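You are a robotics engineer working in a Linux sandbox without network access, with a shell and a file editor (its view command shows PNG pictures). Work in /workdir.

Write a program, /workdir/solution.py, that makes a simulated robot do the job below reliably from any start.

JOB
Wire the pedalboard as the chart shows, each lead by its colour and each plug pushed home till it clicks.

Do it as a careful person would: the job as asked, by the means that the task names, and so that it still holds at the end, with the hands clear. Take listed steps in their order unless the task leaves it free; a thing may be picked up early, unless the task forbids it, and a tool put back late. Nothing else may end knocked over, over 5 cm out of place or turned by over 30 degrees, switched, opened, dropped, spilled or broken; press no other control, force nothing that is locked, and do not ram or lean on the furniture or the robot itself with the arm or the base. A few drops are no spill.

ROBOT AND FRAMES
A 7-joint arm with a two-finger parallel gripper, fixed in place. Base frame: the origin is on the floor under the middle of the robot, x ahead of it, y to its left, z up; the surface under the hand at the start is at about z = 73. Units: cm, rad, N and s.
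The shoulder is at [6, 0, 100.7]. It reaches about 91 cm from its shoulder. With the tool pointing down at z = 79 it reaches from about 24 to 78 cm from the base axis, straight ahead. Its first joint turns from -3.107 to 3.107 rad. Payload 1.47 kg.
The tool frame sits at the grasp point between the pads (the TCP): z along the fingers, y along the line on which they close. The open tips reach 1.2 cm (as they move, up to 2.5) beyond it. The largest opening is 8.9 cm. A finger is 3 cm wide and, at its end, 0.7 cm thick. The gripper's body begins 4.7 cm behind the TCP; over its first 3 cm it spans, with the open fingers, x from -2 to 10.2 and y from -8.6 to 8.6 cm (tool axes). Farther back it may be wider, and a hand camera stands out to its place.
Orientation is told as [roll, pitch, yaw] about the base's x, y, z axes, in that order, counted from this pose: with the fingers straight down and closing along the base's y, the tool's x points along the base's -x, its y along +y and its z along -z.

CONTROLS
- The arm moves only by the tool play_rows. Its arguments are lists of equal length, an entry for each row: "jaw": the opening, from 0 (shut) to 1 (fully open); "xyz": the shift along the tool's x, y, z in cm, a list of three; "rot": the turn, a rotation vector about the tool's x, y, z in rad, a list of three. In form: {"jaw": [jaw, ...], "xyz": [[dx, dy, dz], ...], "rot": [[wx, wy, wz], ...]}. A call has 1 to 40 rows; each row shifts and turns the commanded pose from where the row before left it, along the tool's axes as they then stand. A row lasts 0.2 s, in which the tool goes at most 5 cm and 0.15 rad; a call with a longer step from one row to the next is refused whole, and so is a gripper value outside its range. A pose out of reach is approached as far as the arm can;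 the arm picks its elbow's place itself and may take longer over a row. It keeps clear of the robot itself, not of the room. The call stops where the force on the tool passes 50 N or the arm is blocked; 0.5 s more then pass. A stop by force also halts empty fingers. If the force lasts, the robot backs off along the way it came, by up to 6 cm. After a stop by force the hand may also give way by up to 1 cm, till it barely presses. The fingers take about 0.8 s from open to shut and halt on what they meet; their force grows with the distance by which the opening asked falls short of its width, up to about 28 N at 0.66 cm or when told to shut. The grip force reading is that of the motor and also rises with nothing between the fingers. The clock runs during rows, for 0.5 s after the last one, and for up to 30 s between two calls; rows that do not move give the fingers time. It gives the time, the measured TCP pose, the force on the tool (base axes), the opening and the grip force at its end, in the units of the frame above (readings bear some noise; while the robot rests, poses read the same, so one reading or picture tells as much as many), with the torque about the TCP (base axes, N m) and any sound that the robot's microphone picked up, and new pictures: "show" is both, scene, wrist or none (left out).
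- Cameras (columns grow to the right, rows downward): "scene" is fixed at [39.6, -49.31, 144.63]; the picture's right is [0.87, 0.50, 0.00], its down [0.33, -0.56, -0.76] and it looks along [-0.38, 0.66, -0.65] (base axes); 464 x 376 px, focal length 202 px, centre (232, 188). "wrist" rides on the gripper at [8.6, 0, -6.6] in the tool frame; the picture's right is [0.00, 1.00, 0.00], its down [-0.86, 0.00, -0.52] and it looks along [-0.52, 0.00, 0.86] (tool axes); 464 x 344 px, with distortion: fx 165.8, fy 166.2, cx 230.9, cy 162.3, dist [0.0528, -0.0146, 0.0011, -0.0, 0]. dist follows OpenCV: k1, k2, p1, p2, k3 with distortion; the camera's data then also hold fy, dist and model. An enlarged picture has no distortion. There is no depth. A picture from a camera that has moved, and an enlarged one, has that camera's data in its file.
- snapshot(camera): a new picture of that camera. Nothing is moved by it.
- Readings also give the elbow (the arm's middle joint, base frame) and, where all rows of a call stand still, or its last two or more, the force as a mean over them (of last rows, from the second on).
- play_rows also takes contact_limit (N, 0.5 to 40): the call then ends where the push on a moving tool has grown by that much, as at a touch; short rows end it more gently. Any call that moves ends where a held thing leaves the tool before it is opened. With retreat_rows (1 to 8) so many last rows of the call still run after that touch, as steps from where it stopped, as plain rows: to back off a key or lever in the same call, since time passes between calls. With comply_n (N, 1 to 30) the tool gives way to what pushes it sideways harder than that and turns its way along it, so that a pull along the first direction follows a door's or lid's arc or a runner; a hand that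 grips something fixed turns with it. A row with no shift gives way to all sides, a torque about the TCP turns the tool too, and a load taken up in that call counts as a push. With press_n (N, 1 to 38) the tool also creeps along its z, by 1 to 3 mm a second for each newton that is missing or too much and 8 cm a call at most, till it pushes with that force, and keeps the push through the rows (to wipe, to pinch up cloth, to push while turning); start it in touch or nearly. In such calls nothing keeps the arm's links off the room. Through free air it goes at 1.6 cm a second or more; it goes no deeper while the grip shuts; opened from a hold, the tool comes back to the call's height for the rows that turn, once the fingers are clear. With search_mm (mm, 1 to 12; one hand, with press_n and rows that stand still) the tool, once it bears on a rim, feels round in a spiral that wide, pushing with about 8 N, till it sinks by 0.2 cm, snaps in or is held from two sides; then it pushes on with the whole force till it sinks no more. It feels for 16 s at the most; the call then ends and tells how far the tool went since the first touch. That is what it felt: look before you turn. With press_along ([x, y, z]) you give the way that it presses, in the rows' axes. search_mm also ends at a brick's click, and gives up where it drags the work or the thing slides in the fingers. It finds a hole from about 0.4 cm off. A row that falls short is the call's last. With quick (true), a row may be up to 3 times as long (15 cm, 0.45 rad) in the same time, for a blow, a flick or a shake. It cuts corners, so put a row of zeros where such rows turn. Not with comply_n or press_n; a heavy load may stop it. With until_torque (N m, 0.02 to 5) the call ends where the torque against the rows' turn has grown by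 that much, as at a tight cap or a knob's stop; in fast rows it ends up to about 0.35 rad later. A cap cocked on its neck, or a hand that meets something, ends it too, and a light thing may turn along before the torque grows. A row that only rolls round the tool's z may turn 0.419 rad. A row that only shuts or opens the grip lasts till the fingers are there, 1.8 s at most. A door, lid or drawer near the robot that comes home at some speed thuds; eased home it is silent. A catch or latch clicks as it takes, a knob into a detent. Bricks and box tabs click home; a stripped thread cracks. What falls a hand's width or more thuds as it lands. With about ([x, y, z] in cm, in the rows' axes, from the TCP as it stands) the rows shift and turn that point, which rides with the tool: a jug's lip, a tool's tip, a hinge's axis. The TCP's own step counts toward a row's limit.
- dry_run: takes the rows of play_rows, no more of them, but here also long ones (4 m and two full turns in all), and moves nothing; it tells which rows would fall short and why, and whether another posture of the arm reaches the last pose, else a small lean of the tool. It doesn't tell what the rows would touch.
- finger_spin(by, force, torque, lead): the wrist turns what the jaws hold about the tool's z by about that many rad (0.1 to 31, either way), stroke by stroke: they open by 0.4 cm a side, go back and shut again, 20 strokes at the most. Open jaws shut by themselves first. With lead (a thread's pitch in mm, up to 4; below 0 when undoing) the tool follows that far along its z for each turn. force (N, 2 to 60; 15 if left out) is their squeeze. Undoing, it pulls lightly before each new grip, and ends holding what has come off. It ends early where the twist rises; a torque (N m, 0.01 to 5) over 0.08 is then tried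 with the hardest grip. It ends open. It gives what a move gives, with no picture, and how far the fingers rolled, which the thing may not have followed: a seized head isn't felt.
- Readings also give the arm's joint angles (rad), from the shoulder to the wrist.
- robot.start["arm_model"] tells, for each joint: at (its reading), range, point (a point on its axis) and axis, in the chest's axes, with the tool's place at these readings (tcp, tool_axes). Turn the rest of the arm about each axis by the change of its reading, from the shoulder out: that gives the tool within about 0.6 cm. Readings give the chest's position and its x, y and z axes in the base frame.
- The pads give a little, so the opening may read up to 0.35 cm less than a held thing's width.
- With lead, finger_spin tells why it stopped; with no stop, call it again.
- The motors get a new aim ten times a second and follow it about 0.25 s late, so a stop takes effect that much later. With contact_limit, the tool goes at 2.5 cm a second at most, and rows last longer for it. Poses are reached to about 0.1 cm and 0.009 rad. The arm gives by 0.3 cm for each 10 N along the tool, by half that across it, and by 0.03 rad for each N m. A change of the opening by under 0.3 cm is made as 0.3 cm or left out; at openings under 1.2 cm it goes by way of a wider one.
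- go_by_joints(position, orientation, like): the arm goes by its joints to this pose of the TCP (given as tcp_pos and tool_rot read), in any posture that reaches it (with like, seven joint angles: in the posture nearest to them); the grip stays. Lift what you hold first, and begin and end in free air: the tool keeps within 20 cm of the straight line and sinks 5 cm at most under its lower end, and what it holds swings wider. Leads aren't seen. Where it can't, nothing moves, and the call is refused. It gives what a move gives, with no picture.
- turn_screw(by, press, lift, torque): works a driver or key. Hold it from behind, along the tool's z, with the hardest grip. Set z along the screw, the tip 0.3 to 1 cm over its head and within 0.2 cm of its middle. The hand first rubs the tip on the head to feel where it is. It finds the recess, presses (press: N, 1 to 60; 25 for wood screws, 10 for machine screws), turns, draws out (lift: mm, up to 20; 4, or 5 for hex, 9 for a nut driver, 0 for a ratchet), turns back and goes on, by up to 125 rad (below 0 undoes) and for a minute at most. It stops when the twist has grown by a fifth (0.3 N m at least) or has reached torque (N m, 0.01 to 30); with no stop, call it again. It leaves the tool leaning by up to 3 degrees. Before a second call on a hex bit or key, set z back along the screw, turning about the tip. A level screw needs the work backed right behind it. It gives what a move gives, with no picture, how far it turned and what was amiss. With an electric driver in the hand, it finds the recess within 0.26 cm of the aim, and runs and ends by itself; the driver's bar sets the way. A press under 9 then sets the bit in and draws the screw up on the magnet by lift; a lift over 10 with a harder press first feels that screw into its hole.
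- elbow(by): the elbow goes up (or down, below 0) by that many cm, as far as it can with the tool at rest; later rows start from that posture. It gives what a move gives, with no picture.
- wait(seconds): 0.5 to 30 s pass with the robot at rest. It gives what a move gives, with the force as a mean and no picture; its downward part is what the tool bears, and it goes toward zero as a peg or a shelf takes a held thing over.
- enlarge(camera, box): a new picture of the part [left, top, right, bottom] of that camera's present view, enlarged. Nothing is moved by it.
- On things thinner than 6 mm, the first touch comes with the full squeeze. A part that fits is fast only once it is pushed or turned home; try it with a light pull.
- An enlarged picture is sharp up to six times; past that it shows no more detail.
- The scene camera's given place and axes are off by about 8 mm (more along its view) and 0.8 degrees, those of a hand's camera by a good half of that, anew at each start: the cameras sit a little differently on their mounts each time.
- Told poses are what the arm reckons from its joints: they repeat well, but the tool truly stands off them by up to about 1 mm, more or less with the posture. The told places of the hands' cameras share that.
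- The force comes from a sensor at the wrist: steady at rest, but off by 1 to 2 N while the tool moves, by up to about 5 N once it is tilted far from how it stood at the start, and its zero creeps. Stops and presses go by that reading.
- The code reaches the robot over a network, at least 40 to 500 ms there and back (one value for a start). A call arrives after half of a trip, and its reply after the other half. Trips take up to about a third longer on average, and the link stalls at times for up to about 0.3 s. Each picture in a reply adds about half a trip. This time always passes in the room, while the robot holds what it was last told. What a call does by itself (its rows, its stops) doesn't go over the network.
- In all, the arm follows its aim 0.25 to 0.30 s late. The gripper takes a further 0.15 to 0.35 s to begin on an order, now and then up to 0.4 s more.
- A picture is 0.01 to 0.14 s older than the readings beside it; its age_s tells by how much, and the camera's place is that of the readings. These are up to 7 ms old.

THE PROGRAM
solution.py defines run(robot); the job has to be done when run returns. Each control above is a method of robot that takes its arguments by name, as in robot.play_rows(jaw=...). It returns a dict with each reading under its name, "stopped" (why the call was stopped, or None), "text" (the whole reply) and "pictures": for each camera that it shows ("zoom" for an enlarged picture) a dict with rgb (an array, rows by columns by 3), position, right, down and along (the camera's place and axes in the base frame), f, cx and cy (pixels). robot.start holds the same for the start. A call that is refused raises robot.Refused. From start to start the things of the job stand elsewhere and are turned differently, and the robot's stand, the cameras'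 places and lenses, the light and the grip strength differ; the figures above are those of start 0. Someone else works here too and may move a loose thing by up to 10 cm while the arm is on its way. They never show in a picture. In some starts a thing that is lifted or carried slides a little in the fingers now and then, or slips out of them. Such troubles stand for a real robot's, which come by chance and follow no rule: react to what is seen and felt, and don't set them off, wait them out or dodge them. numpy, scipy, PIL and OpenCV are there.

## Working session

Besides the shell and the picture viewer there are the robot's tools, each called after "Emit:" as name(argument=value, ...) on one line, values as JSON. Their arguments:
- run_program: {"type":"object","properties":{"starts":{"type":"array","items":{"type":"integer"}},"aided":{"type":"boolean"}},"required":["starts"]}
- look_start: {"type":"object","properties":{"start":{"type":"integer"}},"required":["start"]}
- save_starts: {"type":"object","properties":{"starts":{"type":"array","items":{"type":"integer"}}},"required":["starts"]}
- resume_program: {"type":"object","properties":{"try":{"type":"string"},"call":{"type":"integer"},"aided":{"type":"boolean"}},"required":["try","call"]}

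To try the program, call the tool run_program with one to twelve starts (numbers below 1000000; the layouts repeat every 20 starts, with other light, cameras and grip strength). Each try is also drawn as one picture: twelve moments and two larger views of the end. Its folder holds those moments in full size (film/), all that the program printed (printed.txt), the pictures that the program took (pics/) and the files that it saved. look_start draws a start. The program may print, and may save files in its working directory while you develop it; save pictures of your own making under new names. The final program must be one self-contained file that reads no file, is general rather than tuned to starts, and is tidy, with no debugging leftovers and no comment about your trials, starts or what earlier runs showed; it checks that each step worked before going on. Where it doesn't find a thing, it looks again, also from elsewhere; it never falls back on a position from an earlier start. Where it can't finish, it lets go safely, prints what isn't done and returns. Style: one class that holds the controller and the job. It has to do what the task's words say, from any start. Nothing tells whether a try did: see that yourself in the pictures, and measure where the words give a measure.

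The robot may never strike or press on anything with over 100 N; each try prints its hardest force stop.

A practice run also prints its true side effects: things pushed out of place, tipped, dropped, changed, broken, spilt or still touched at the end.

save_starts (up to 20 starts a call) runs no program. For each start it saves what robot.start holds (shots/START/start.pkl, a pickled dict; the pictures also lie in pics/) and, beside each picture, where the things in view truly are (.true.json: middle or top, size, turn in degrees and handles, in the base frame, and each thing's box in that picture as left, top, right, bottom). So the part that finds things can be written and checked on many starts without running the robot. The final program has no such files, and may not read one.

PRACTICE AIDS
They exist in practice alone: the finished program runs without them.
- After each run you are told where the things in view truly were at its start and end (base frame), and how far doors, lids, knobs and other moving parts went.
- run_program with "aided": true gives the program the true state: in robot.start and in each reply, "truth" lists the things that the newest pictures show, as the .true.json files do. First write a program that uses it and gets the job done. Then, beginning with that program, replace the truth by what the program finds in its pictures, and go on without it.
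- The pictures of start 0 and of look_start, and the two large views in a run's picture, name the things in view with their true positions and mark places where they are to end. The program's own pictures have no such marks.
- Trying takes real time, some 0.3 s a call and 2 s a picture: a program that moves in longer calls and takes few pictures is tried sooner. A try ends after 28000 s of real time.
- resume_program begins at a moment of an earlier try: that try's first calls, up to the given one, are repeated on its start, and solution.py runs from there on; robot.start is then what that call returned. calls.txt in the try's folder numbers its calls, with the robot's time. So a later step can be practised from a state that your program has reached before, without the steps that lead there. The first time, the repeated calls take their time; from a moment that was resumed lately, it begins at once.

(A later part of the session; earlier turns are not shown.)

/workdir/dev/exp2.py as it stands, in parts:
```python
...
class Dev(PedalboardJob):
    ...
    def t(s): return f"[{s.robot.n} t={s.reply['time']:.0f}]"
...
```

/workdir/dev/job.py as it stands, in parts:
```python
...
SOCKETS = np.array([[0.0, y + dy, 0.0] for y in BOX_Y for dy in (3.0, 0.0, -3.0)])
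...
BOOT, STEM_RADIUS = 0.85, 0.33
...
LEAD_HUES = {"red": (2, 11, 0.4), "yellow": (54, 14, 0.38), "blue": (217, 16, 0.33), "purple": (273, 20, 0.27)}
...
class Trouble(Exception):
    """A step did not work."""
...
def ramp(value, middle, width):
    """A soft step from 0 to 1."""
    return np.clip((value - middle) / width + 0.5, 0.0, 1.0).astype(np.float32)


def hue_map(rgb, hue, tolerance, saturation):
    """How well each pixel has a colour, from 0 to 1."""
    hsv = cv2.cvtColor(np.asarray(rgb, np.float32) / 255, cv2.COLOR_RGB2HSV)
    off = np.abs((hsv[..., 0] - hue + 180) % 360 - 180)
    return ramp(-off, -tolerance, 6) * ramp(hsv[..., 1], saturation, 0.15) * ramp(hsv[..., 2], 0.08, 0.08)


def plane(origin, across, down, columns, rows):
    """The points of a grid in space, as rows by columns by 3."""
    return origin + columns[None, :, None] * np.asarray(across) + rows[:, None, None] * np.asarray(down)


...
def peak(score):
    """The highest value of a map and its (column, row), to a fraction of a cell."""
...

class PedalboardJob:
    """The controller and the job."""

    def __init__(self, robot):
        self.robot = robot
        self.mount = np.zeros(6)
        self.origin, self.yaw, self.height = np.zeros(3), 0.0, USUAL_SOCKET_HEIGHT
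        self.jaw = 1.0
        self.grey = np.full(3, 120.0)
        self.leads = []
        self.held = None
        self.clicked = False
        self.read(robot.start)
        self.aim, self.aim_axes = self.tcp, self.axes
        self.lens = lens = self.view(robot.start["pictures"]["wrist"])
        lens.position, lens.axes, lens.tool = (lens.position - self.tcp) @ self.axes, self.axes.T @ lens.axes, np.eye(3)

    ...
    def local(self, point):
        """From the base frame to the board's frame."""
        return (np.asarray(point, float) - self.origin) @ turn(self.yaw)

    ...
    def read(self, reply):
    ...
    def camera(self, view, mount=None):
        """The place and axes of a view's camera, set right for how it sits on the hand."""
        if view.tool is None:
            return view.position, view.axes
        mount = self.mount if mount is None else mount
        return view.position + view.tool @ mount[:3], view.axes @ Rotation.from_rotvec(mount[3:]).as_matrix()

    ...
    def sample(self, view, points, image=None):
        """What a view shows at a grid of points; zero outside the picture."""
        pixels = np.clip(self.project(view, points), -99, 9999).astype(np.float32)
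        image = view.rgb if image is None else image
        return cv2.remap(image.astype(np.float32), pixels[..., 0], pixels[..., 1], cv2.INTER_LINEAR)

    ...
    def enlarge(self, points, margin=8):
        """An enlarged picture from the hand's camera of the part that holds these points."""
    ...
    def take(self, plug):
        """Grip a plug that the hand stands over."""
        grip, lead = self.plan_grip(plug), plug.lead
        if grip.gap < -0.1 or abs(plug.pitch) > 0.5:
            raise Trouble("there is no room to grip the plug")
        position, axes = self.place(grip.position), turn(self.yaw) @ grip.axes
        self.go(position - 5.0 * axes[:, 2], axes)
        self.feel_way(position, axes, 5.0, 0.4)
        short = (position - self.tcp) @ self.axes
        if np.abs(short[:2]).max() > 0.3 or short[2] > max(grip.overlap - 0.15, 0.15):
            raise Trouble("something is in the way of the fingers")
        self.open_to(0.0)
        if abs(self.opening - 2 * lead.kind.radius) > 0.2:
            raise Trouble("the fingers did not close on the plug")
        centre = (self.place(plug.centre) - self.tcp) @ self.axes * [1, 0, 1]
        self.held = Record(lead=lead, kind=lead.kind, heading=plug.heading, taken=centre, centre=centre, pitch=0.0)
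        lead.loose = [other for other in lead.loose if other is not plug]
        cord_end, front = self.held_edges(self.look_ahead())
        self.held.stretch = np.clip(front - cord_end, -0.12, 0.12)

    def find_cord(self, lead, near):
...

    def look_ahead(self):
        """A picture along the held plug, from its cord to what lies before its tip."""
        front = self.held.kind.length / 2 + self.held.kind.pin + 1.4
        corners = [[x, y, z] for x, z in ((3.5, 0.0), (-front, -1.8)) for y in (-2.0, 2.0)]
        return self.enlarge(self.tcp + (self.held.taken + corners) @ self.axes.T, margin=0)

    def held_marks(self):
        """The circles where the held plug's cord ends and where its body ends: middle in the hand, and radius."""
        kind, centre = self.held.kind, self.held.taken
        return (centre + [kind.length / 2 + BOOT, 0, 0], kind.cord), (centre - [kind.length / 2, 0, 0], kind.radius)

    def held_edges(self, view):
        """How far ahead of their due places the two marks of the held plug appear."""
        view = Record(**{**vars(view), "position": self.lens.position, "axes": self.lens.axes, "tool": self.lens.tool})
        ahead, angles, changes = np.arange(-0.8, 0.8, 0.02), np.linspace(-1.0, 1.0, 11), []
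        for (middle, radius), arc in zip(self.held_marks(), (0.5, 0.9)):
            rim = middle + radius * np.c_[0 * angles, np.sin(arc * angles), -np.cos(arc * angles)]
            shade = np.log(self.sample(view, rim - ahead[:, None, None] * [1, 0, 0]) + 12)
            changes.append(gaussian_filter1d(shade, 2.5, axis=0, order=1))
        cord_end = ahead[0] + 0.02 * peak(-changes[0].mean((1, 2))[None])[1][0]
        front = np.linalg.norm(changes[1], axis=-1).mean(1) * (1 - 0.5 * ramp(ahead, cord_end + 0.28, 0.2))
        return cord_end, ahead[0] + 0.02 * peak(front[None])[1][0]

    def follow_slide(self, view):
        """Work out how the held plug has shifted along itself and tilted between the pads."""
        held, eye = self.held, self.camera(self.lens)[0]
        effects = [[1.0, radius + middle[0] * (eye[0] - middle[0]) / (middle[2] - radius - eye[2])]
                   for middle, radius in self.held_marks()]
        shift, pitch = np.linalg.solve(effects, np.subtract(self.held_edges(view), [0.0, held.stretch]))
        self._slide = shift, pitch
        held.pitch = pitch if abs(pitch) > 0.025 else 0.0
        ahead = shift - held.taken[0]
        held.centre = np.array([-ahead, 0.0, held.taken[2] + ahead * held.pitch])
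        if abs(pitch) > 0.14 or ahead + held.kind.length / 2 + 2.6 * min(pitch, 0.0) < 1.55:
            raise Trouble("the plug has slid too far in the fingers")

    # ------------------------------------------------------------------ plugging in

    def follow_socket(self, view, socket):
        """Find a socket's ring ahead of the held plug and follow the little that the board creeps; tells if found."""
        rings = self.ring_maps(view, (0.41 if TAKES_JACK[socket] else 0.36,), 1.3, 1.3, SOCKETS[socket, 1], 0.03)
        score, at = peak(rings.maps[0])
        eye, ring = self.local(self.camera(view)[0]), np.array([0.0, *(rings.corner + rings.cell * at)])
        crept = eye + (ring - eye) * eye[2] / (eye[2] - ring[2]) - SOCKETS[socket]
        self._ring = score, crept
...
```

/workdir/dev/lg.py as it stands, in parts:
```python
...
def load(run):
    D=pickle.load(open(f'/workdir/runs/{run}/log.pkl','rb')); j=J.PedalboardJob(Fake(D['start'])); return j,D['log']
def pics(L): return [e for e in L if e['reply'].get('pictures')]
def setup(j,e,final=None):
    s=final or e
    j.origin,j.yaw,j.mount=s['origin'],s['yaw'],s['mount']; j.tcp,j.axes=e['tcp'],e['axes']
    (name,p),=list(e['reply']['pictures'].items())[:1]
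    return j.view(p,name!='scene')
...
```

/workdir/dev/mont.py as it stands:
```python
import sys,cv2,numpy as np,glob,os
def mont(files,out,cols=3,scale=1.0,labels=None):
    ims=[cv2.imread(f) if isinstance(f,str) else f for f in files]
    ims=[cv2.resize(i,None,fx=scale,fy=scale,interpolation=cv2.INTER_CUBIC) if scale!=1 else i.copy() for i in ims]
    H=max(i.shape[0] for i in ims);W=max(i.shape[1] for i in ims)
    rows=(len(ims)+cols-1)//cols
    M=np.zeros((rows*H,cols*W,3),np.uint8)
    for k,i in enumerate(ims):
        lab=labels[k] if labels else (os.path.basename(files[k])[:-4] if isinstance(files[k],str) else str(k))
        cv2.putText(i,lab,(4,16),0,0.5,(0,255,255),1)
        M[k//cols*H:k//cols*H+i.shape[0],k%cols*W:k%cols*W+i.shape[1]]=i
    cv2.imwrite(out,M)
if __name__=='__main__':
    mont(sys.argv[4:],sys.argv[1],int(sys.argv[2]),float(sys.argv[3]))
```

View /workdir/dev/a.png

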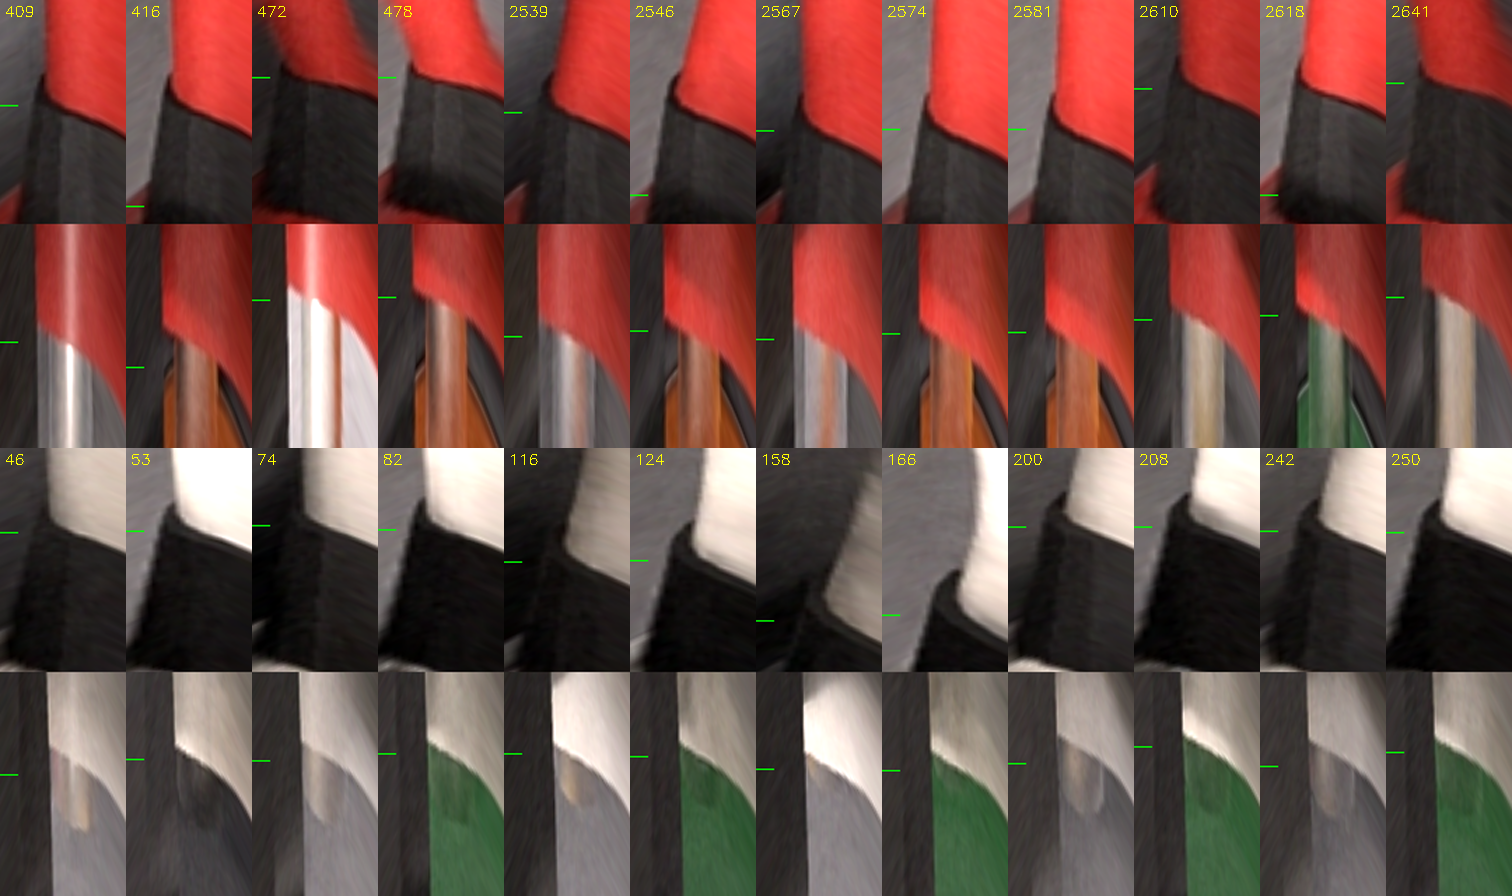

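```bash
cd /workdir/dev; cat > t17.py <<'EOF'
from lg import *
import glob,os,re
np.set_printoptions(precision=2,suppress=True,linewidth=200)
C=[]
for pat in sys.argv[1:]:
  for r in sorted(glob.glob('/workdir/runs/'+pat+'*')):
    r=os.path.basename(r); j,L=load(r); S=[]
    for e in pics(L):
        if e['note'].get('held') is None: continue
        v=setup(j,e); col=e['note']['colour']; k=J.JACK if col in('red','blue') else J.POWER
        T=e['reply'].get('truth'); tr=None
        if T:
            c=j.tcp+j.axes@(e['note']['held']-[(k.pin-.8)/2,0,0]); T=[t for t in T if t['name'].startswith(col) and 'plug' in t['name']]
            tr=min(T,key=lambda t:np.linalg.norm(t['centre']-c))
        C.append(dict(run=r,n=e['n'],view=v,col=col,taken=e['note']['held'],mount=j.mount,lens=j.lens,origin=j.origin,yaw=j.yaw,tcp=j.tcp,axes=j.axes,pre=j.local(j.tcp)[2]>0,truth=tr,start=r))
pickle.dump(C,open('held.pkl','wb')); print(len(C))
EOF
python3 t17.py 011 012 013; cat > t18.py <<'EOF'
from lg import *
import re
np.set_printoptions(precision=2,suppress=True,linewidth=200)
C=pickle.load(open('held.pkl','rb')); j=J.PedalboardJob.__new__(J.PedalboardJob); R={}
for c in C:
    j.mount,j.lens=c['mount'],c['lens']; k=J.JACK if c['col'] in('red','blue') else J.POWER
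    view=J.Record(**{**vars(c['view']), "position": j.lens.position, "axes": j.lens.axes, "tool": j.lens.tool})
    ys=np.arange(-.8,.8,.02); xs=np.arange(-0.8,0.8,.02)
    g=J.plane(c['taken']+[k.length/2+J.BOOT,0,0],[0,1,0],[-1,0,0],ys,xs)
    im=j.sample(view,g)
    if c['col']=='white' or not c['pre']: continue
    m=J.hue_map(im,*J.LEAD_HUES[c['col']]); w=m.sum(1)*.02
    rows=np.nonzero(w>1.4*k.cord)[0]; rows=rows[:np.argmax(np.r_[np.diff(rows)>1,True])+1][-12:]
    if len(rows)<3: continue
    R.setdefault(c['run'],[c['mount'],[]])[1].append((m[rows]*ys).sum()/m[rows].sum())
for r,(m,v) in R.items():
    try: P=[[float(x) for x in re.findall(r'\[([^\]]*)\]',l)[2].split()] for l in open(f'/workdir/runs/{r}/dev.txt') if ' push ' in l]
    except Exception: P=[[0,0,0]]
    print(r,m[:3],(m[3:]*100),f'side {np.median(v):.2f}',np.array(v[:8]),'F',np.median(P,0)[1:])
EOF
python3 t18.py
```

```text
543
011_start20 [-0.38 -0.4  -0.19] [-0.89 -0.38 -0.36] side -0.04 [-0.03 -0.06 -0.06 -0.   -0.06 -0.04 -0.04 -0.04] F [1.36 3.8 ]
011_start22 [-0.64  0.22  0.6 ] [-0.03 -0.19  0.39] side 0.05 [0.07 0.05 0.04 0.04 0.09 0.04 0.04 0.05] F [-0.77  4.6 ]
011_start23 [-0.21  0.13  0.29] [-1.05  0.19 -0.04] side -0.06 [-0.06 -0.09 -0.08 -0.03 -0.08 -0.06 -0.07 -0.06] F [-0.39  3.95]
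011_start24 [ 0.02 -0.37 -0.34] [ 1.2  -0.55 -0.16] side 0.11 [0.12 0.09 0.1  0.15 0.1  0.13 0.11 0.12] F [-2.17  4.  ]
011_start27 [ 0.28 -0.12 -0.62] [-0.59  0.32  0.53] side -0.08 [-0.07 -0.1  -0.07 -0.09 -0.08 -0.04 -0.08 -0.07] F [-1.18  3.8 ]
011_start30 [ 0.24  0.25 -0.33] [-0.05  0.58  0.42] side -0.03 [-0.03 -0.06 -0.04  0.01 -0.05 -0.02 -0.02 -0.01] F [-1.81  3.85]
012_start20 [-0.38 -0.4  -0.21] [-0.87 -0.42 -0.36] side -0.06 [-0.05 -0.08 -0.06 -0.   -0.07 -0.04 -0.05 -0.07] F [1.54 4.1 ]
012_start22 [-0.63  0.22  0.6 ] [-0.09 -0.19  0.41] side 0.06 [0.06 0.04 0.05 0.1  0.05 0.06 0.07 0.03] F [-1.38  3.95]
012_start27 [ 0.29 -0.12 -0.57] [-0.63  0.27  0.65] side -0.09 [-0.07 -0.11 -0.09 -0.04 -0.09 -0.07 -0.09 -0.11] F [-0.47  2.9 ]
012_start43 [ 0.34  0.27 -0.71] [-0.38 -0.32  0.03] side -0.07 [-0.06 -0.1  -0.08 -0.03 -0.08 -0.06 -0.06 -0.11] F [-0.76  3.35]
012_start46 [0.19 0.17 0.27] [-0.44 -0.49  0.25] side -0.04 [-0.03 -0.06 -0.03 -0.05 -0.   -0.07 -0.04 -0.04] F [-0.07  3.3 ]
012_start56 [ 0.22  0.04 -0.46] [0.17 0.16 0.05] side 0.01 [ 0.02 -0.02 -0.    0.04 -0.    0.02  0.02 -0.03] F [-0.78  3.8 ]
013_start100 [ 0.33 -0.2  -0.61] [ 0.44 -0.22 -0.09] side -0.03 [-0.01 -0.04 -0.03  0.01 -0.04 -0.01 -0.02 -0.04] F [1.51 3.55]
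013_start101 [-0.12  0.25  0.1 ] [0.01 0.34 0.04] side 0.10 [0.1  0.07 0.09 0.13 0.08 0.11 0.1  0.07] F [-1.85  3.4 ]
013_start102 [ 0.09  0.16 -0.62] [ 0.9   0.18 -0.51] side 0.07 [0.07 0.04 0.06 0.1  0.06 0.08 0.08 0.04] F [-0.98  3.5 ]
013_start103 [ 0.2   0.22 -0.09] [-0.26 -0.18  0.46] side -0.02 [-0.01 -0.04 -0.03  0.02 -0.03 -0.01 -0.   -0.05] F [-0.29  3.8 ]
013_start104 [-0.33  0.06  0.23] [-0.48 -0.27 -0.24] side 0.01 [ 0.02  0.    0.    0.06  0.    0.03  0.03 -0.02] F [-0.98  3.9 ]
013_start105 [-1.    0.17  0.91] [-0.23 -0.26 -0.52] side -0.07 [-0.06 -0.1  -0.08 -0.07 -0.04 -0.08 -0.07 -0.06] F [0.35 3.7 ]
013_start106 [ 0.03 -0.1   0.65] [-0.4  -0.16 -0.22] side 0.11 [0.12 0.09 0.1  0.15 0.1  0.13 0.12 0.08] F [-1.73  3.05]
013_start107 [-0.43 -0.02 -0.09] [ 0.16 -0.16  0.42] side -0.09 [-0.08 -0.11 -0.09 -0.06 -0.09 -0.07 -0.07 -0.09] F [-0.85  2.7 ]
013_start108 [-0.24 -0.8   0.21] [-0.94 -0.16 -0.26] side 0.16 [0.17 0.09 0.15 0.2  0.15 0.18 0.17 0.19] F [-2.29  3.  ]
013_start109 [ 0.22 -0.3  -0.56] [ 0.75 -0.6  -0.6 ] side 0.01 [ 0.02  0.01 -0.01  0.04 -0.01  0.02  0.02 -0.03] F [0.2  3.95]
013_start110 [ 0.42 -0.32 -0.48] [ 0.16  0.17 -0.1 ] side -0.01 [ 0.01 -0.03 -0.02  0.05 -0.02  0.01  0.   -0.05] F [-0.22  4.4 ]
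013_start111 [-0.08  0.23  0.12] [-0.87  0.43 -0.02] side -0.01 [-0.01 -0.04 -0.02  0.04 -0.02 -0.   -0.   -0.05] F [-0.09  2.8 ]
```

```bash
cd /workdir/dev; python3 - <<'EOF'
s=open('job.py').read()
a=s.index('    def held_edges(self, view):'); b=s.index('    def follow_slide(self, view):')
s=s[:a]+'''    def held_edges(self, view):
        """How far ahead of their due places the two marks of the held plug appear, and how far aside."""
        view = Record(**{**vars(view), "position": self.lens.position, "axes": self.lens.axes, "tool": self.lens.tool})
        steps, (rear, front) = np.arange(-0.8, 0.8, 0.02), self.held_marks()

        def best(scores, first=steps[0]):
            return first + 0.02 * peak(scores[None])[1][0]

        def strip(middle, radius, arc):
            angles = np.linspace(-arc, arc, 11)
            rim = middle + [0.0, self.aside, 0.0] + radius * np.c_[0 * angles, np.sin(angles), -np.cos(angles)]
            return self.sample(view, rim - steps[:, None, None] * [1, 0, 0])

        for _ in range(2):
            cord_end = best(-gaussian_filter1d(strip(*rear, 0.5).max(2).mean(1), 2.5, order=1))
            boot = plane(rear[0] - [cord_end, 0, 0], [0, 1, 0], [-1, 0, 0], steps, np.arange(0.1, 0.4, 0.05))
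            slope = gaussian_filter1d(np.sqrt(self.sample(view, boot).max(2)).mean(0), 1.5, order=1)
            flanks = np.max([slope[40 + half - 15:40 + half + 16] - slope[40 - half - 15:40 - half + 16]
                             for half in range(12, 22)], 0)
            self.aside = best(flanks, -0.3)
        change = np.linalg.norm(gaussian_filter1d(np.log(strip(*front, 0.9) + 12), 2.5, axis=0, order=1), axis=-1)
        return cord_end, best(change.mean(1) * (1 - 0.5 * ramp(steps, cord_end + 0.28, 0.2)))

'''+s[b:]
s=s.replace("        self.mount = np.zeros(6)\n","        self.mount, self.aside = np.zeros(6), 0.0\n")
open('job.py','w').write(s)
EOF
cat > t19.py <<'EOF'
from lg import *
np.set_printoptions(precision=2,suppress=True,linewidth=200)
C=pickle.load(open('held.pkl','rb')); j=J.PedalboardJob.__new__(J.PedalboardJob); R={}; A=[]; last=None
for c in C:
    j.mount,j.lens=c['mount'],c['lens']; k=J.JACK if c['col'] in('red','blue') else J.POWER
    if c['run']!=last: j.aside=0; last=c['run']
    j.held=J.Record(kind=k,taken=c['taken'],stretch=0 if not c['pre'] else st)
    a,f=j.held_edges(c['view']); R.setdefault(c['run'],[[],[]])[int(c['pre'])].append(j.aside)
    if not c['pre']:
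        st=np.clip(f-a,-.12,.12); A.append((k.pin,0,f-a,0))
        if abs(f-a)>.13: print(c['run'],c['col'],c['n'],'ref',round(a,2),round(f,2))
        continue
    try: j.follow_slide(c['view']); tr=''
    except J.Trouble: tr='TROUBLE'
    p=-np.degrees(j._slide[1]); t=c['truth']['tilt']-90 if c['truth'] else np.nan
    A.append((k.pin,1 if c['truth'] else 2,f-a,p-(t if c['truth'] else 0)))
    if abs(p)>2.5 or abs(t)>2 or tr: print(c['run'],c['col'],c['n'],round(a,2),round(f,2),f'shift {j._slide[0]:.2f} up {p:.1f} true',t,tr)
A=np.array(A)
for pin in (.95,3):
    for g in (0,1,2):
        B=A[(A[:,0]==pin)&(A[:,1]==g)]
        if len(B): print(pin,g,len(B),B[:,2:].mean(0),B[:,2:].std(0))
for r,(a,b) in R.items(): print(r,np.array([np.median(a),np.std(a),np.median(b),np.std(b),np.ptp(b)]))
EOF
python3 t19.py
```

```text
Traceback (most recent call last):
  File "/workdir/dev/t19.py", line 7, in <module>
    j.held=J.Record(kind=k,taken=c['taken'],stretch=0 if not c['pre'] else st)
                                                                           ^^
NameError: name 'st' is not defined. Did you mean: 'set'?
```

```bash
cd /workdir/dev; sed -i 's/if c\[.run.\]!=last: j.aside=0;/if c["run"]!=last: j.aside=0; st=0;/' t19.py; python3 t19.py
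```

```text
011_start22 red 96 -0.24 -0.02 shift -0.13 up 3.3 true 4 
011_start22 blue 199 -0.4 0.29 shift -0.05 up 10.5 true 11 TROUBLE
011_start24 white 49 -0.28 -0.28 shift -0.28 up -0.0 true 0 TROUBLE
011_start24 blue 149 -0.3 -0.21 shift -0.25 up 1.3 true 0 TROUBLE
011_start27 blue 167 -0.29 0.03 shift -0.12 up 5.0 true 5 TROUBLE
012_start20 red 131 ref -0.16 0.06
012_start20 blue 165 ref 0.04 0.2
012_start27 red 138 0.07 0.17 shift 0.16 up 2.7 true 0 
012_start43 red 103 ref -0.32 -0.13
012_start43 red 133 ref -0.36 -0.07
012_start43 blue 199 ref -0.1 -0.56
012_start43 blue 207 -0.12 0.01 shift 0.01 up 3.9 true 0 
012_start43 purple 267 -0.27 0.01 shift -0.16 up 4.9 true 0 TROUBLE
012_start46 red 131 ref -0.08 0.05
012_start46 red 140 -0.72 0.09 shift -0.37 up 9.6 true 0 TROUBLE
012_start46 blue 164 ref -0.21 -0.0
012_start46 blue 171 -0.48 0.08 shift -0.27 up 6.0 true 9 TROUBLE
012_start56 purple 253 ref -0.12 -0.57
013_start100 white 69 ref -0.43 -0.7
013_start100 white 77 -0.19 0.09 shift -0.03 up 7.6 true nan 
013_start100 red 130 ref 0.04 0.19
013_start100 purple 231 -0.21 0.11 shift -0.08 up 5.7 true nan 
013_start100 purple 251 ref -0.0 -0.43
013_start100 purple 259 -0.22 0.03 shift -0.08 up 6.9 true nan 
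013_start101 red 132 ref -0.35 -0.16
013_start102 red 132 ref -0.67 -0.51
013_start104 red 132 ref -0.1 0.07
013_start104 blue 166 ref -0.16 0.02
013_start105 red 132 ref -0.21 -0.02
013_start105 blue 172 0.06 0.14 shift 0.13 up 2.5 true nan 
013_start105 blue 179 0.05 0.15 shift 0.14 up 2.8 true nan 
013_start106 red 131 ref -0.35 -0.21
013_start106 purple 230 ref -0.74 -0.58
013_start107 red 129 ref -0.41 -0.73
013_start107 red 138 0.02 0.16 shift 0.15 up 4.2 true nan 
013_start107 blue 193 ref 0.08 0.26
013_start108 white 116 ref 0.05 -0.21
013_start108 white 158 ref 0.47 -0.12
013_start108 white 166 0.44 -0.14 shift 0.26 up -8.3 true nan TROUBLE
013_start108 white 284 ref -0.34 -0.7
013_start108 white 368 ref -0.19 -0.33
013_start108 red 478 -0.23 -0.21 shift -0.22 up 0.3 true nan TROUBLE
013_start108 blue 546 -0.03 0.1 shift 0.08 up 3.2 true nan 
013_start108 yellow 1017 ref -0.49 -0.73
013_start108 white 1135 ref -0.13 -0.72
013_start108 white 1219 ref -0.27 -0.64
013_start108 white 1227 0.13 -0.16 shift 0.06 up -3.0 true nan 
013_start108 white 1261 ref -0.26 -0.65
013_start108 white 1303 ref 0.02 -0.12
013_start108 white 1345 ref 0.05 -0.16
013_start108 white 1387 ref -0.2 -0.6
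013_start108 white 1395 0.13 -0.17 shift 0.06 up -3.3 true nan 
013_start108 white 1429 ref -0.17 -0.66
013_start108 white 2204 ref -0.6 -0.73
013_start108 white 2414 ref -0.56 -0.74
013_start108 white 2456 ref -0.43 -0.26
013_start108 white 2464 -0.16 -0.2 shift -0.22 up -3.0 true nan 
013_start108 red 2539 ref -0.25 -0.1
013_start108 red 2567 ref 0.0 -0.73
013_start108 red 2610 ref -0.4 -0.21
013_start108 red 2641 ref -0.35 -0.17
013_start108 red 2655 -0.17 -0.23 shift -0.26 up -2.6 true nan 
013_start109 red 133 ref -0.02 0.19
013_start110 red 131 ref -0.07 0.14
013_start111 red 132 ref -0.11 0.06
0.95 0 160 [-0.04  0.  ] [0.12 0.  ]
0.95 1 74 [0.01 0.12] [0.04 0.72]
0.95 2 122 [-0.01  0.1 ] [0.09 1.57]
3 0 77 [0.07 0.  ] [0.14 0.  ]
3 1 53 [0.13 1.05] [0.14 1.62]
3 2 57 [0.08 0.25] [0.06 1.18]
011_start20 [  nan   nan -0.05  0.01  0.02]
011_start22 [ nan  nan 0.05 0.01 0.03]
011_start23 [  nan   nan -0.08  0.01  0.02]
011_start24 [ nan  nan 0.1  0.01 0.02]
011_start27 [  nan   nan -0.08  0.01  0.02]
011_start30 [  nan   nan -0.03  0.01  0.02]
012_start20 [-0.06  0.15 -0.06  0.01  0.02]
012_start22 [0.07 0.13 0.05 0.   0.01]
012_start27 [-0.05  0.19 -0.09  0.01  0.02]
012_start43 [ 0.    0.17 -0.07  0.01  0.02]
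012_start46 [ 0.05  0.14 -0.04  0.1   0.35]
012_start56 [-0.02  0.06  0.    0.01  0.02]
013_start100 [-0.02  0.15 -0.02  0.01  0.02]
013_start101 [0.05 0.18 0.09 0.   0.01]
013_start102 [0.1  0.13 0.06 0.   0.02]
013_start103 [-0.07  0.18 -0.02  0.01  0.02]
013_start104 [-0.02  0.13  0.01  0.01  0.02]
013_start105 [ 0.01  0.15 -0.08  0.01  0.02]
013_start106 [-0.3   0.2   0.1   0.12  0.42]
013_start107 [ 0.14  0.2  -0.09  0.01  0.01]
013_start108 [0.07 0.18 0.15 0.02 0.11]
013_start109 [0.06 0.15 0.01 0.01 0.02]
013_start110 [ 0.03  0.11 -0.01  0.01  0.02]
013_start111 [-0.01  0.12 -0.02  0.01  0.02]
numpy/_core/fromnumeric.py:3860: RuntimeWarning: Mean of empty slice.
  return _methods._mean(a, axis=axis, dtype=dtype,
numpy/_core/_methods.py:144: RuntimeWarning: invalid value encountered in scalar divide
  ret = ret.dtype.type(ret / rcount)
numpy/_core/_methods.py:222: RuntimeWarning: Degrees of freedom <= 0 for slice
  ret = _var(a, axis=axis, dtype=dtype, out=out, ddof=ddof,
numpy/_core/_methods.py:180: RuntimeWarning: invalid value encountered in divide
  arrmean = um.true_divide(arrmean, div, out=arrmean,
numpy/_core/_methods.py:214: RuntimeWarning: invalid value encountered in scalar divide
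  ret = ret.dtype.type(ret / rcount)
```

```bash
cd /workdir/dev; python3 - <<'EOF'
s=open('job.py').read()
a=s.index('    def look_ahead(self):'); b=s.index('    # ------------------------------------------------------------------ plugging in')
s=s[:a]+'''    def look_ahead(self):
        """A picture along the held plug, from its cord to what lies before its tip."""
        front = self.held.kind.length / 2 + self.held.kind.pin + 1.4
        corners = [[x, y, z] for x, z in ((3.5, 0.0), (-front, -1.8)) for y in (-2.0, 2.0)]
        return self.enlarge(self.tcp + (self.held.taken + corners) @ self.axes.T, margin=0)

    def in_hand(self, view, points):
        """What a view from the hand's camera shows at a grid of points in the tool's frame."""
        lens = self.lens
        return self.sample(Record(**{**vars(view), "position": lens.position, "axes": lens.axes, "tool": lens.tool}),
                           points)

    def held_marks(self):
        """The circles where the held plug's cord ends and where its body ends: middle in the hand, and radius."""
        kind, centre = self.held.kind, self.held.taken + [0.0, self.aside, 0.0]
        return (centre + [kind.length / 2 + BOOT, 0, 0], kind.cord), (centre - [kind.length / 2, 0, 0], kind.radius)

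    def held_edges(self, view):
        """How far ahead of their due places the two marks of the held plug appear."""
        ahead, angles, strips = np.arange(-0.8, 0.8, 0.02), np.linspace(-1.0, 1.0, 11), []
        for (middle, radius), arc in zip(self.held_marks(), (0.5, 0.9)):
            rim = middle + radius * np.c_[0 * angles, np.sin(arc * angles), -np.cos(arc * angles)]
            strips.append(self.in_hand(view, rim - ahead[:, None, None] * [1, 0, 0]))
        cord_end = highest(ahead, -gaussian_filter1d(strips[0].max(2).mean(1), 2.5, order=1))
        change = np.linalg.norm(gaussian_filter1d(np.log(strips[1] + 12), 2.5, axis=0, order=1), axis=-1).mean(1)
        return cord_end, highest(ahead, change * (1 - 0.5 * ramp(ahead, cord_end + 0.28, 0.2)))

    def boot_aside(self, view):
        """How far beside the hand's middle the held plug's black boot appears, which tells the camera's error."""
        rear = self.held.taken + [self.held.kind.length / 2 + BOOT - self.held_edges(view)[0], 0.0, 0.0]
        across = np.arange(-40, 41) * 0.02
        boot = self.in_hand(view, plane(rear, [0, 1, 0], [-1, 0, 0], across, np.arange(0.1, 0.4, 0.05)))
        slope = gaussian_filter1d(np.sqrt(boot.max(2)).mean(0), 1.5, order=1)
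        flanks = np.max([np.roll(slope, -half) - np.roll(slope, half) for half in range(12, 22)], 0)
        return highest(across[28:-28], flanks[28:-28])

    def follow_slide(self, view):
        """Work out how the held plug has shifted along itself and tilted between the pads."""
        held, eye = self.held, self.camera(self.lens)[0]
        self.aside = self.boot_aside(view)
        effects = [[1.0, radius + middle[0] * (eye[0] - middle[0]) / (middle[2] - radius - eye[2])]
                   for middle, radius in self.held_marks()]
        stretch = np.clip(np.diff(self.held_edges(held.first_view))[0], -0.12, 0.12)
        shift, pitch = np.linalg.solve(effects, np.subtract(self.held_edges(view), [0.0, stretch]))
        self._slide = shift, pitch, stretch
        held.pitch = pitch if abs(pitch) > 0.025 else 0.0
        ahead = shift - held.taken[0]
        held.centre = np.array([-ahead, self.aside, held.taken[2] + ahead * held.pitch])
        if abs(pitch) > 0.25 or ahead + held.kind.length / 2 + 2.6 * min(pitch, 0.0) < 1.35:
            raise Trouble("the plug has slid too far in the fingers")

'''+s[b:]
s=s.replace('''        cord_end, front = self.held_edges(self.look_ahead())
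        self.held.stretch = np.clip(front - cord_end, -0.12, 0.12)
''','''        self.held.first_view = self.look_ahead()
''')
s=s.replace('''class PedalboardJob:''','''def highest(steps, scores):
    """Where a curve over some even steps is highest."""
    return steps[0] + (steps[1] - steps[0]) * peak(scores[None])[1][0]


class PedalboardJob:''')
open('job.py','w').write(s)
EOF
cat > t19.py <<'EOF'
from lg import *
np.set_printoptions(precision=2,suppress=True,linewidth=200)
C=pickle.load(open('held.pkl','rb')); j=J.PedalboardJob.__new__(J.PedalboardJob); R={}; A=[]; last=None
for c in C:
    j.mount,j.lens=c['mount'],c['lens']; k=J.JACK if c['col'] in('red','blue') else J.POWER
    if c['run']!=last: j.aside=0; last=c['run']; ref=None
    if not c['pre']: ref=c['view']; continue
    if ref is None: continue
    j.held=J.Record(kind=k,taken=c['taken'],first_view=ref)
    try: j.follow_slide(c['view']); tr=''
    except J.Trouble: tr='TROUBLE'
    R.setdefault(c['run'],[]).append(j.aside)
    a,f=j.held_edges(c['view']); a0,f0=j.held_edges(ref)
    p=-np.degrees(j._slide[1]); t=c['truth']['tilt']-90 if c['truth'] else np.nan
    A.append((k.pin,1 if c['truth'] else 2,f0-a0,f-a,p-(t if c['truth'] else 0)))
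    if abs(p)>2 or abs(t)>2 or tr or abs(f0-a0)>.2: print(c['run'],c['col'],c['n'],np.array([a0,f0,a,f]),f'shift {j._slide[0]:.2f} up {p:.1f} true',t,tr)
A=np.array(A)
for pin in (.95,3):
    for g in (1,2):
        B=A[(A[:,0]==pin)&(A[:,1]==g)]
        if len(B): print(pin,g,len(B),np.median(B[:,2:],0),B[:,2:].std(0))
print([(r[-3:],round(np.ptp(b),2)) for r,b in R.items()])
EOF
python3 t19.py
```

```text
012_start43 purple 267 [ 0.01  0.01 -0.27  0.01] shift -0.16 up 5.2 true 0 
012_start46 blue 171 [-0.12 -0.03 -0.48  0.08] shift -0.25 up 6.6 true 9 
013_start100 white 77 [ 0.09  0.09 -0.19  0.09] shift -0.08 up 5.1 true nan 
013_start100 purple 231 [ 0.12  0.1  -0.21  0.11] shift -0.07 up 6.2 true nan 
013_start100 purple 259 [ 0.02  0.02 -0.22  0.03] shift -0.13 up 4.6 true nan 
013_start108 white 124 [ 0.05 -0.21  0.04 -0.2 ] shift -0.01 up -2.3 true nan 
013_start108 white 166 [ 0.47 -0.14  0.44 -0.13] shift 0.26 up -8.3 true nan 
013_start108 white 1227 [ 0.15 -0.16  0.13 -0.16] shift 0.06 up -3.0 true nan 
013_start108 white 1269 [ 0.07 -0.14  0.06 -0.13] shift 0.03 up -1.3 true nan 
013_start108 white 1353 [ 0.05 -0.17  0.05 -0.17] shift 0.01 up -1.7 true nan 
013_start108 white 1395 [ 0.13 -0.16  0.13 -0.17] shift 0.06 up -3.3 true nan 
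0.95 1 36 [-0.01  0.02  0.29] [0.02 0.05 0.89]
0.95 2 122 [-0.02 -0.    0.35] [0.08 0.09 1.28]
3 1 25 [0.08 0.1  0.43] [0.02 0.09 0.6 ]
3 2 57 [0.06 0.1  0.45] [0.06 0.06 0.29]
[('t20', np.float64(0.02)), ('t22', np.float64(0.01)), ('t27', np.float64(0.02)), ('t43', np.float64(0.02)), ('t46', np.float64(0.02)), ('t56', np.float64(0.02)), ('100', np.float64(0.02)), ('101', np.float64(0.01)), ('102', np.float64(0.02)), ('103', np.float64(0.02)), ('104', np.float64(0.02)), ('105', np.float64(0.02)), ('106', np.float64(0.02)), ('107', np.float64(0.01)), ('108', np.float64(0.11)), ('109', np.float64(0.02)), ('110', np.float64(0.02)), ('111', np.float64(0.02))]
```

```bash
cd /workdir/dev; cp job.py job_t.py; for T in "np.sqrt(strips[0].max(2))" "np.log(strips[0].max(2) + 30)" "np.log(strips[0].max(2) + 12)"; do echo "== $T"; python3 - "$T" <<'EOF'
import sys
s=open('job_t.py').read().replace("gaussian_filter1d(strips[0].max(2).mean(1)","gaussian_filter1d("+sys.argv[1]+".mean(1)")
open('job.py','w').write(s)
EOF
python3 t19.py | grep -v "start108 white" | head -n -1; done; cp job_t.py job.py
```

```text
== np.sqrt(strips[0].max(2))
012_start46 blue 171 [-0.11 -0.03 -0.48  0.08] shift -0.24 up 6.6 true 9 
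0.95 1 36 [-0.01  0.01  0.23] [0.02 0.03 0.38]
0.95 2 122 [-0.03 -0.01  0.23] [0.08 0.08 1.01]
3 1 25 [0.07 0.09 0.43] [0.02 0.09 0.59]
3 2 57 [0.06 0.09 0.44] [0.06 0.06 0.29]
== np.log(strips[0].max(2) + 30)
012_start46 blue 171 [-0.11 -0.03 -0.47  0.08] shift -0.24 up 6.6 true 9 
0.95 1 36 [-0.01  0.01  0.21] [0.02 0.03 0.37]
0.95 2 122 [-0.03 -0.02  0.22] [0.08 0.08 1.02]
3 1 25 [0.07 0.09 0.43] [0.02 0.09 0.6 ]
3 2 57 [0.06 0.09 0.43] [0.06 0.06 0.29]
== np.log(strips[0].max(2) + 12)
012_start46 blue 171 [-0.11 -0.03 -0.47  0.08] shift -0.24 up 6.6 true 9 
0.95 1 36 [-0.01  0.01  0.22] [0.02 0.03 0.38]
0.95 2 122 [-0.03 -0.02  0.17] [0.08 0.08 1.02]
3 1 25 [0.07 0.09 0.43] [0.02 0.09 0.59]
3 2 57 [0.05 0.09 0.42] [0.06 0.06 0.29]
```

```bash
cd /workdir/dev; sed -i 's/gaussian_filter1d(strips\[0\].max(2).mean(1)/gaussian_filter1d(np.log(strips[0].max(2) + 30).mean(1)/' job.py; cat > t20.py <<'EOF'
from lg import *
np.set_printoptions(precision=3,suppress=True,linewidth=200)
C=pickle.load(open('held.pkl','rb')); out=[]
for run in sorted({c['run'] for c in C if c['truth']}):
    j,L=load(run); E=[]; AS=[]
    for c in C:
        if c['run']!=run or not c['pre']: continue
        j.mount,j.lens,j.origin,j.yaw,j.tcp,j.axes=c['mount'],c['lens'],c['origin'],c['yaw'],c['tcp'],c['axes']; k=J.JACK if c['col'] in('red','blue') else J.POWER
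        j.held=J.Record(kind=k,taken=c['taken']); j.aside=j.boot_aside(c['view']); AS.append(j.aside)
        mid=j.local(j.tcp+j.axes@c['taken']); so=int(np.argmin(abs(J.SOCKETS[:,1]-mid[1])))
        if not j.follow_socket(c['view'],so): continue
        told=j.local(j.tcp+j.axes@(c['taken']-[(k.pin-.8)/2,0,0]))[1]-J.SOCKETS[so,1]   # plug minus socket, as measured
        seated=None
        for e in L[c['n']+8:]:
            T=[t for t in (e['reply'].get('truth') or []) if t['name'].startswith(c['col']) and 'plug' in t['name'] and abs(t['centre'][2]-78.8)<.15 and np.linalg.norm(j.local(t['centre'])-J.SOCKETS[so])<1.6]
            if T: seated=T[0]['centre']; break
        if seated is None: continue
        true=j.local(c['truth']['centre'])[1]-j.local(seated)[1]
        E.append(true-told)
    out.append((np.median(AS),np.mean(E))); print(run,len(E),f'aside {np.median(AS):.3f} err {np.mean(E):.3f} sd {np.std(E):.3f}')
o=np.array(out); print(np.polyfit(o[:,0],o[:,1],1))
EOF
python3 t20.py
```

```text
011_start20 10 aside -0.051 err -0.064 sd 0.029
011_start22 9 aside 0.052 err 0.041 sd 0.049
011_start23 10 aside -0.076 err -0.026 sd 0.042
011_start24 11 aside 0.100 err 0.140 sd 0.022
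011_start27 12 aside -0.082 err -0.042 sd 0.057
011_start30 10 aside -0.031 err 0.064 sd 0.051
012_start20 10 aside -0.058 err -0.096 sd 0.044
012_start22 10 aside 0.053 err 0.045 sd 0.045
012_start27 10 aside -0.089 err -0.044 sd 0.053
012_start43 10 aside -0.075 err -0.026 sd 0.043
012_start46 11 aside -0.044 err -0.007 sd 0.050
012_start56 10 aside 0.001 err 0.030 sd 0.045
[0.87  0.023]
```

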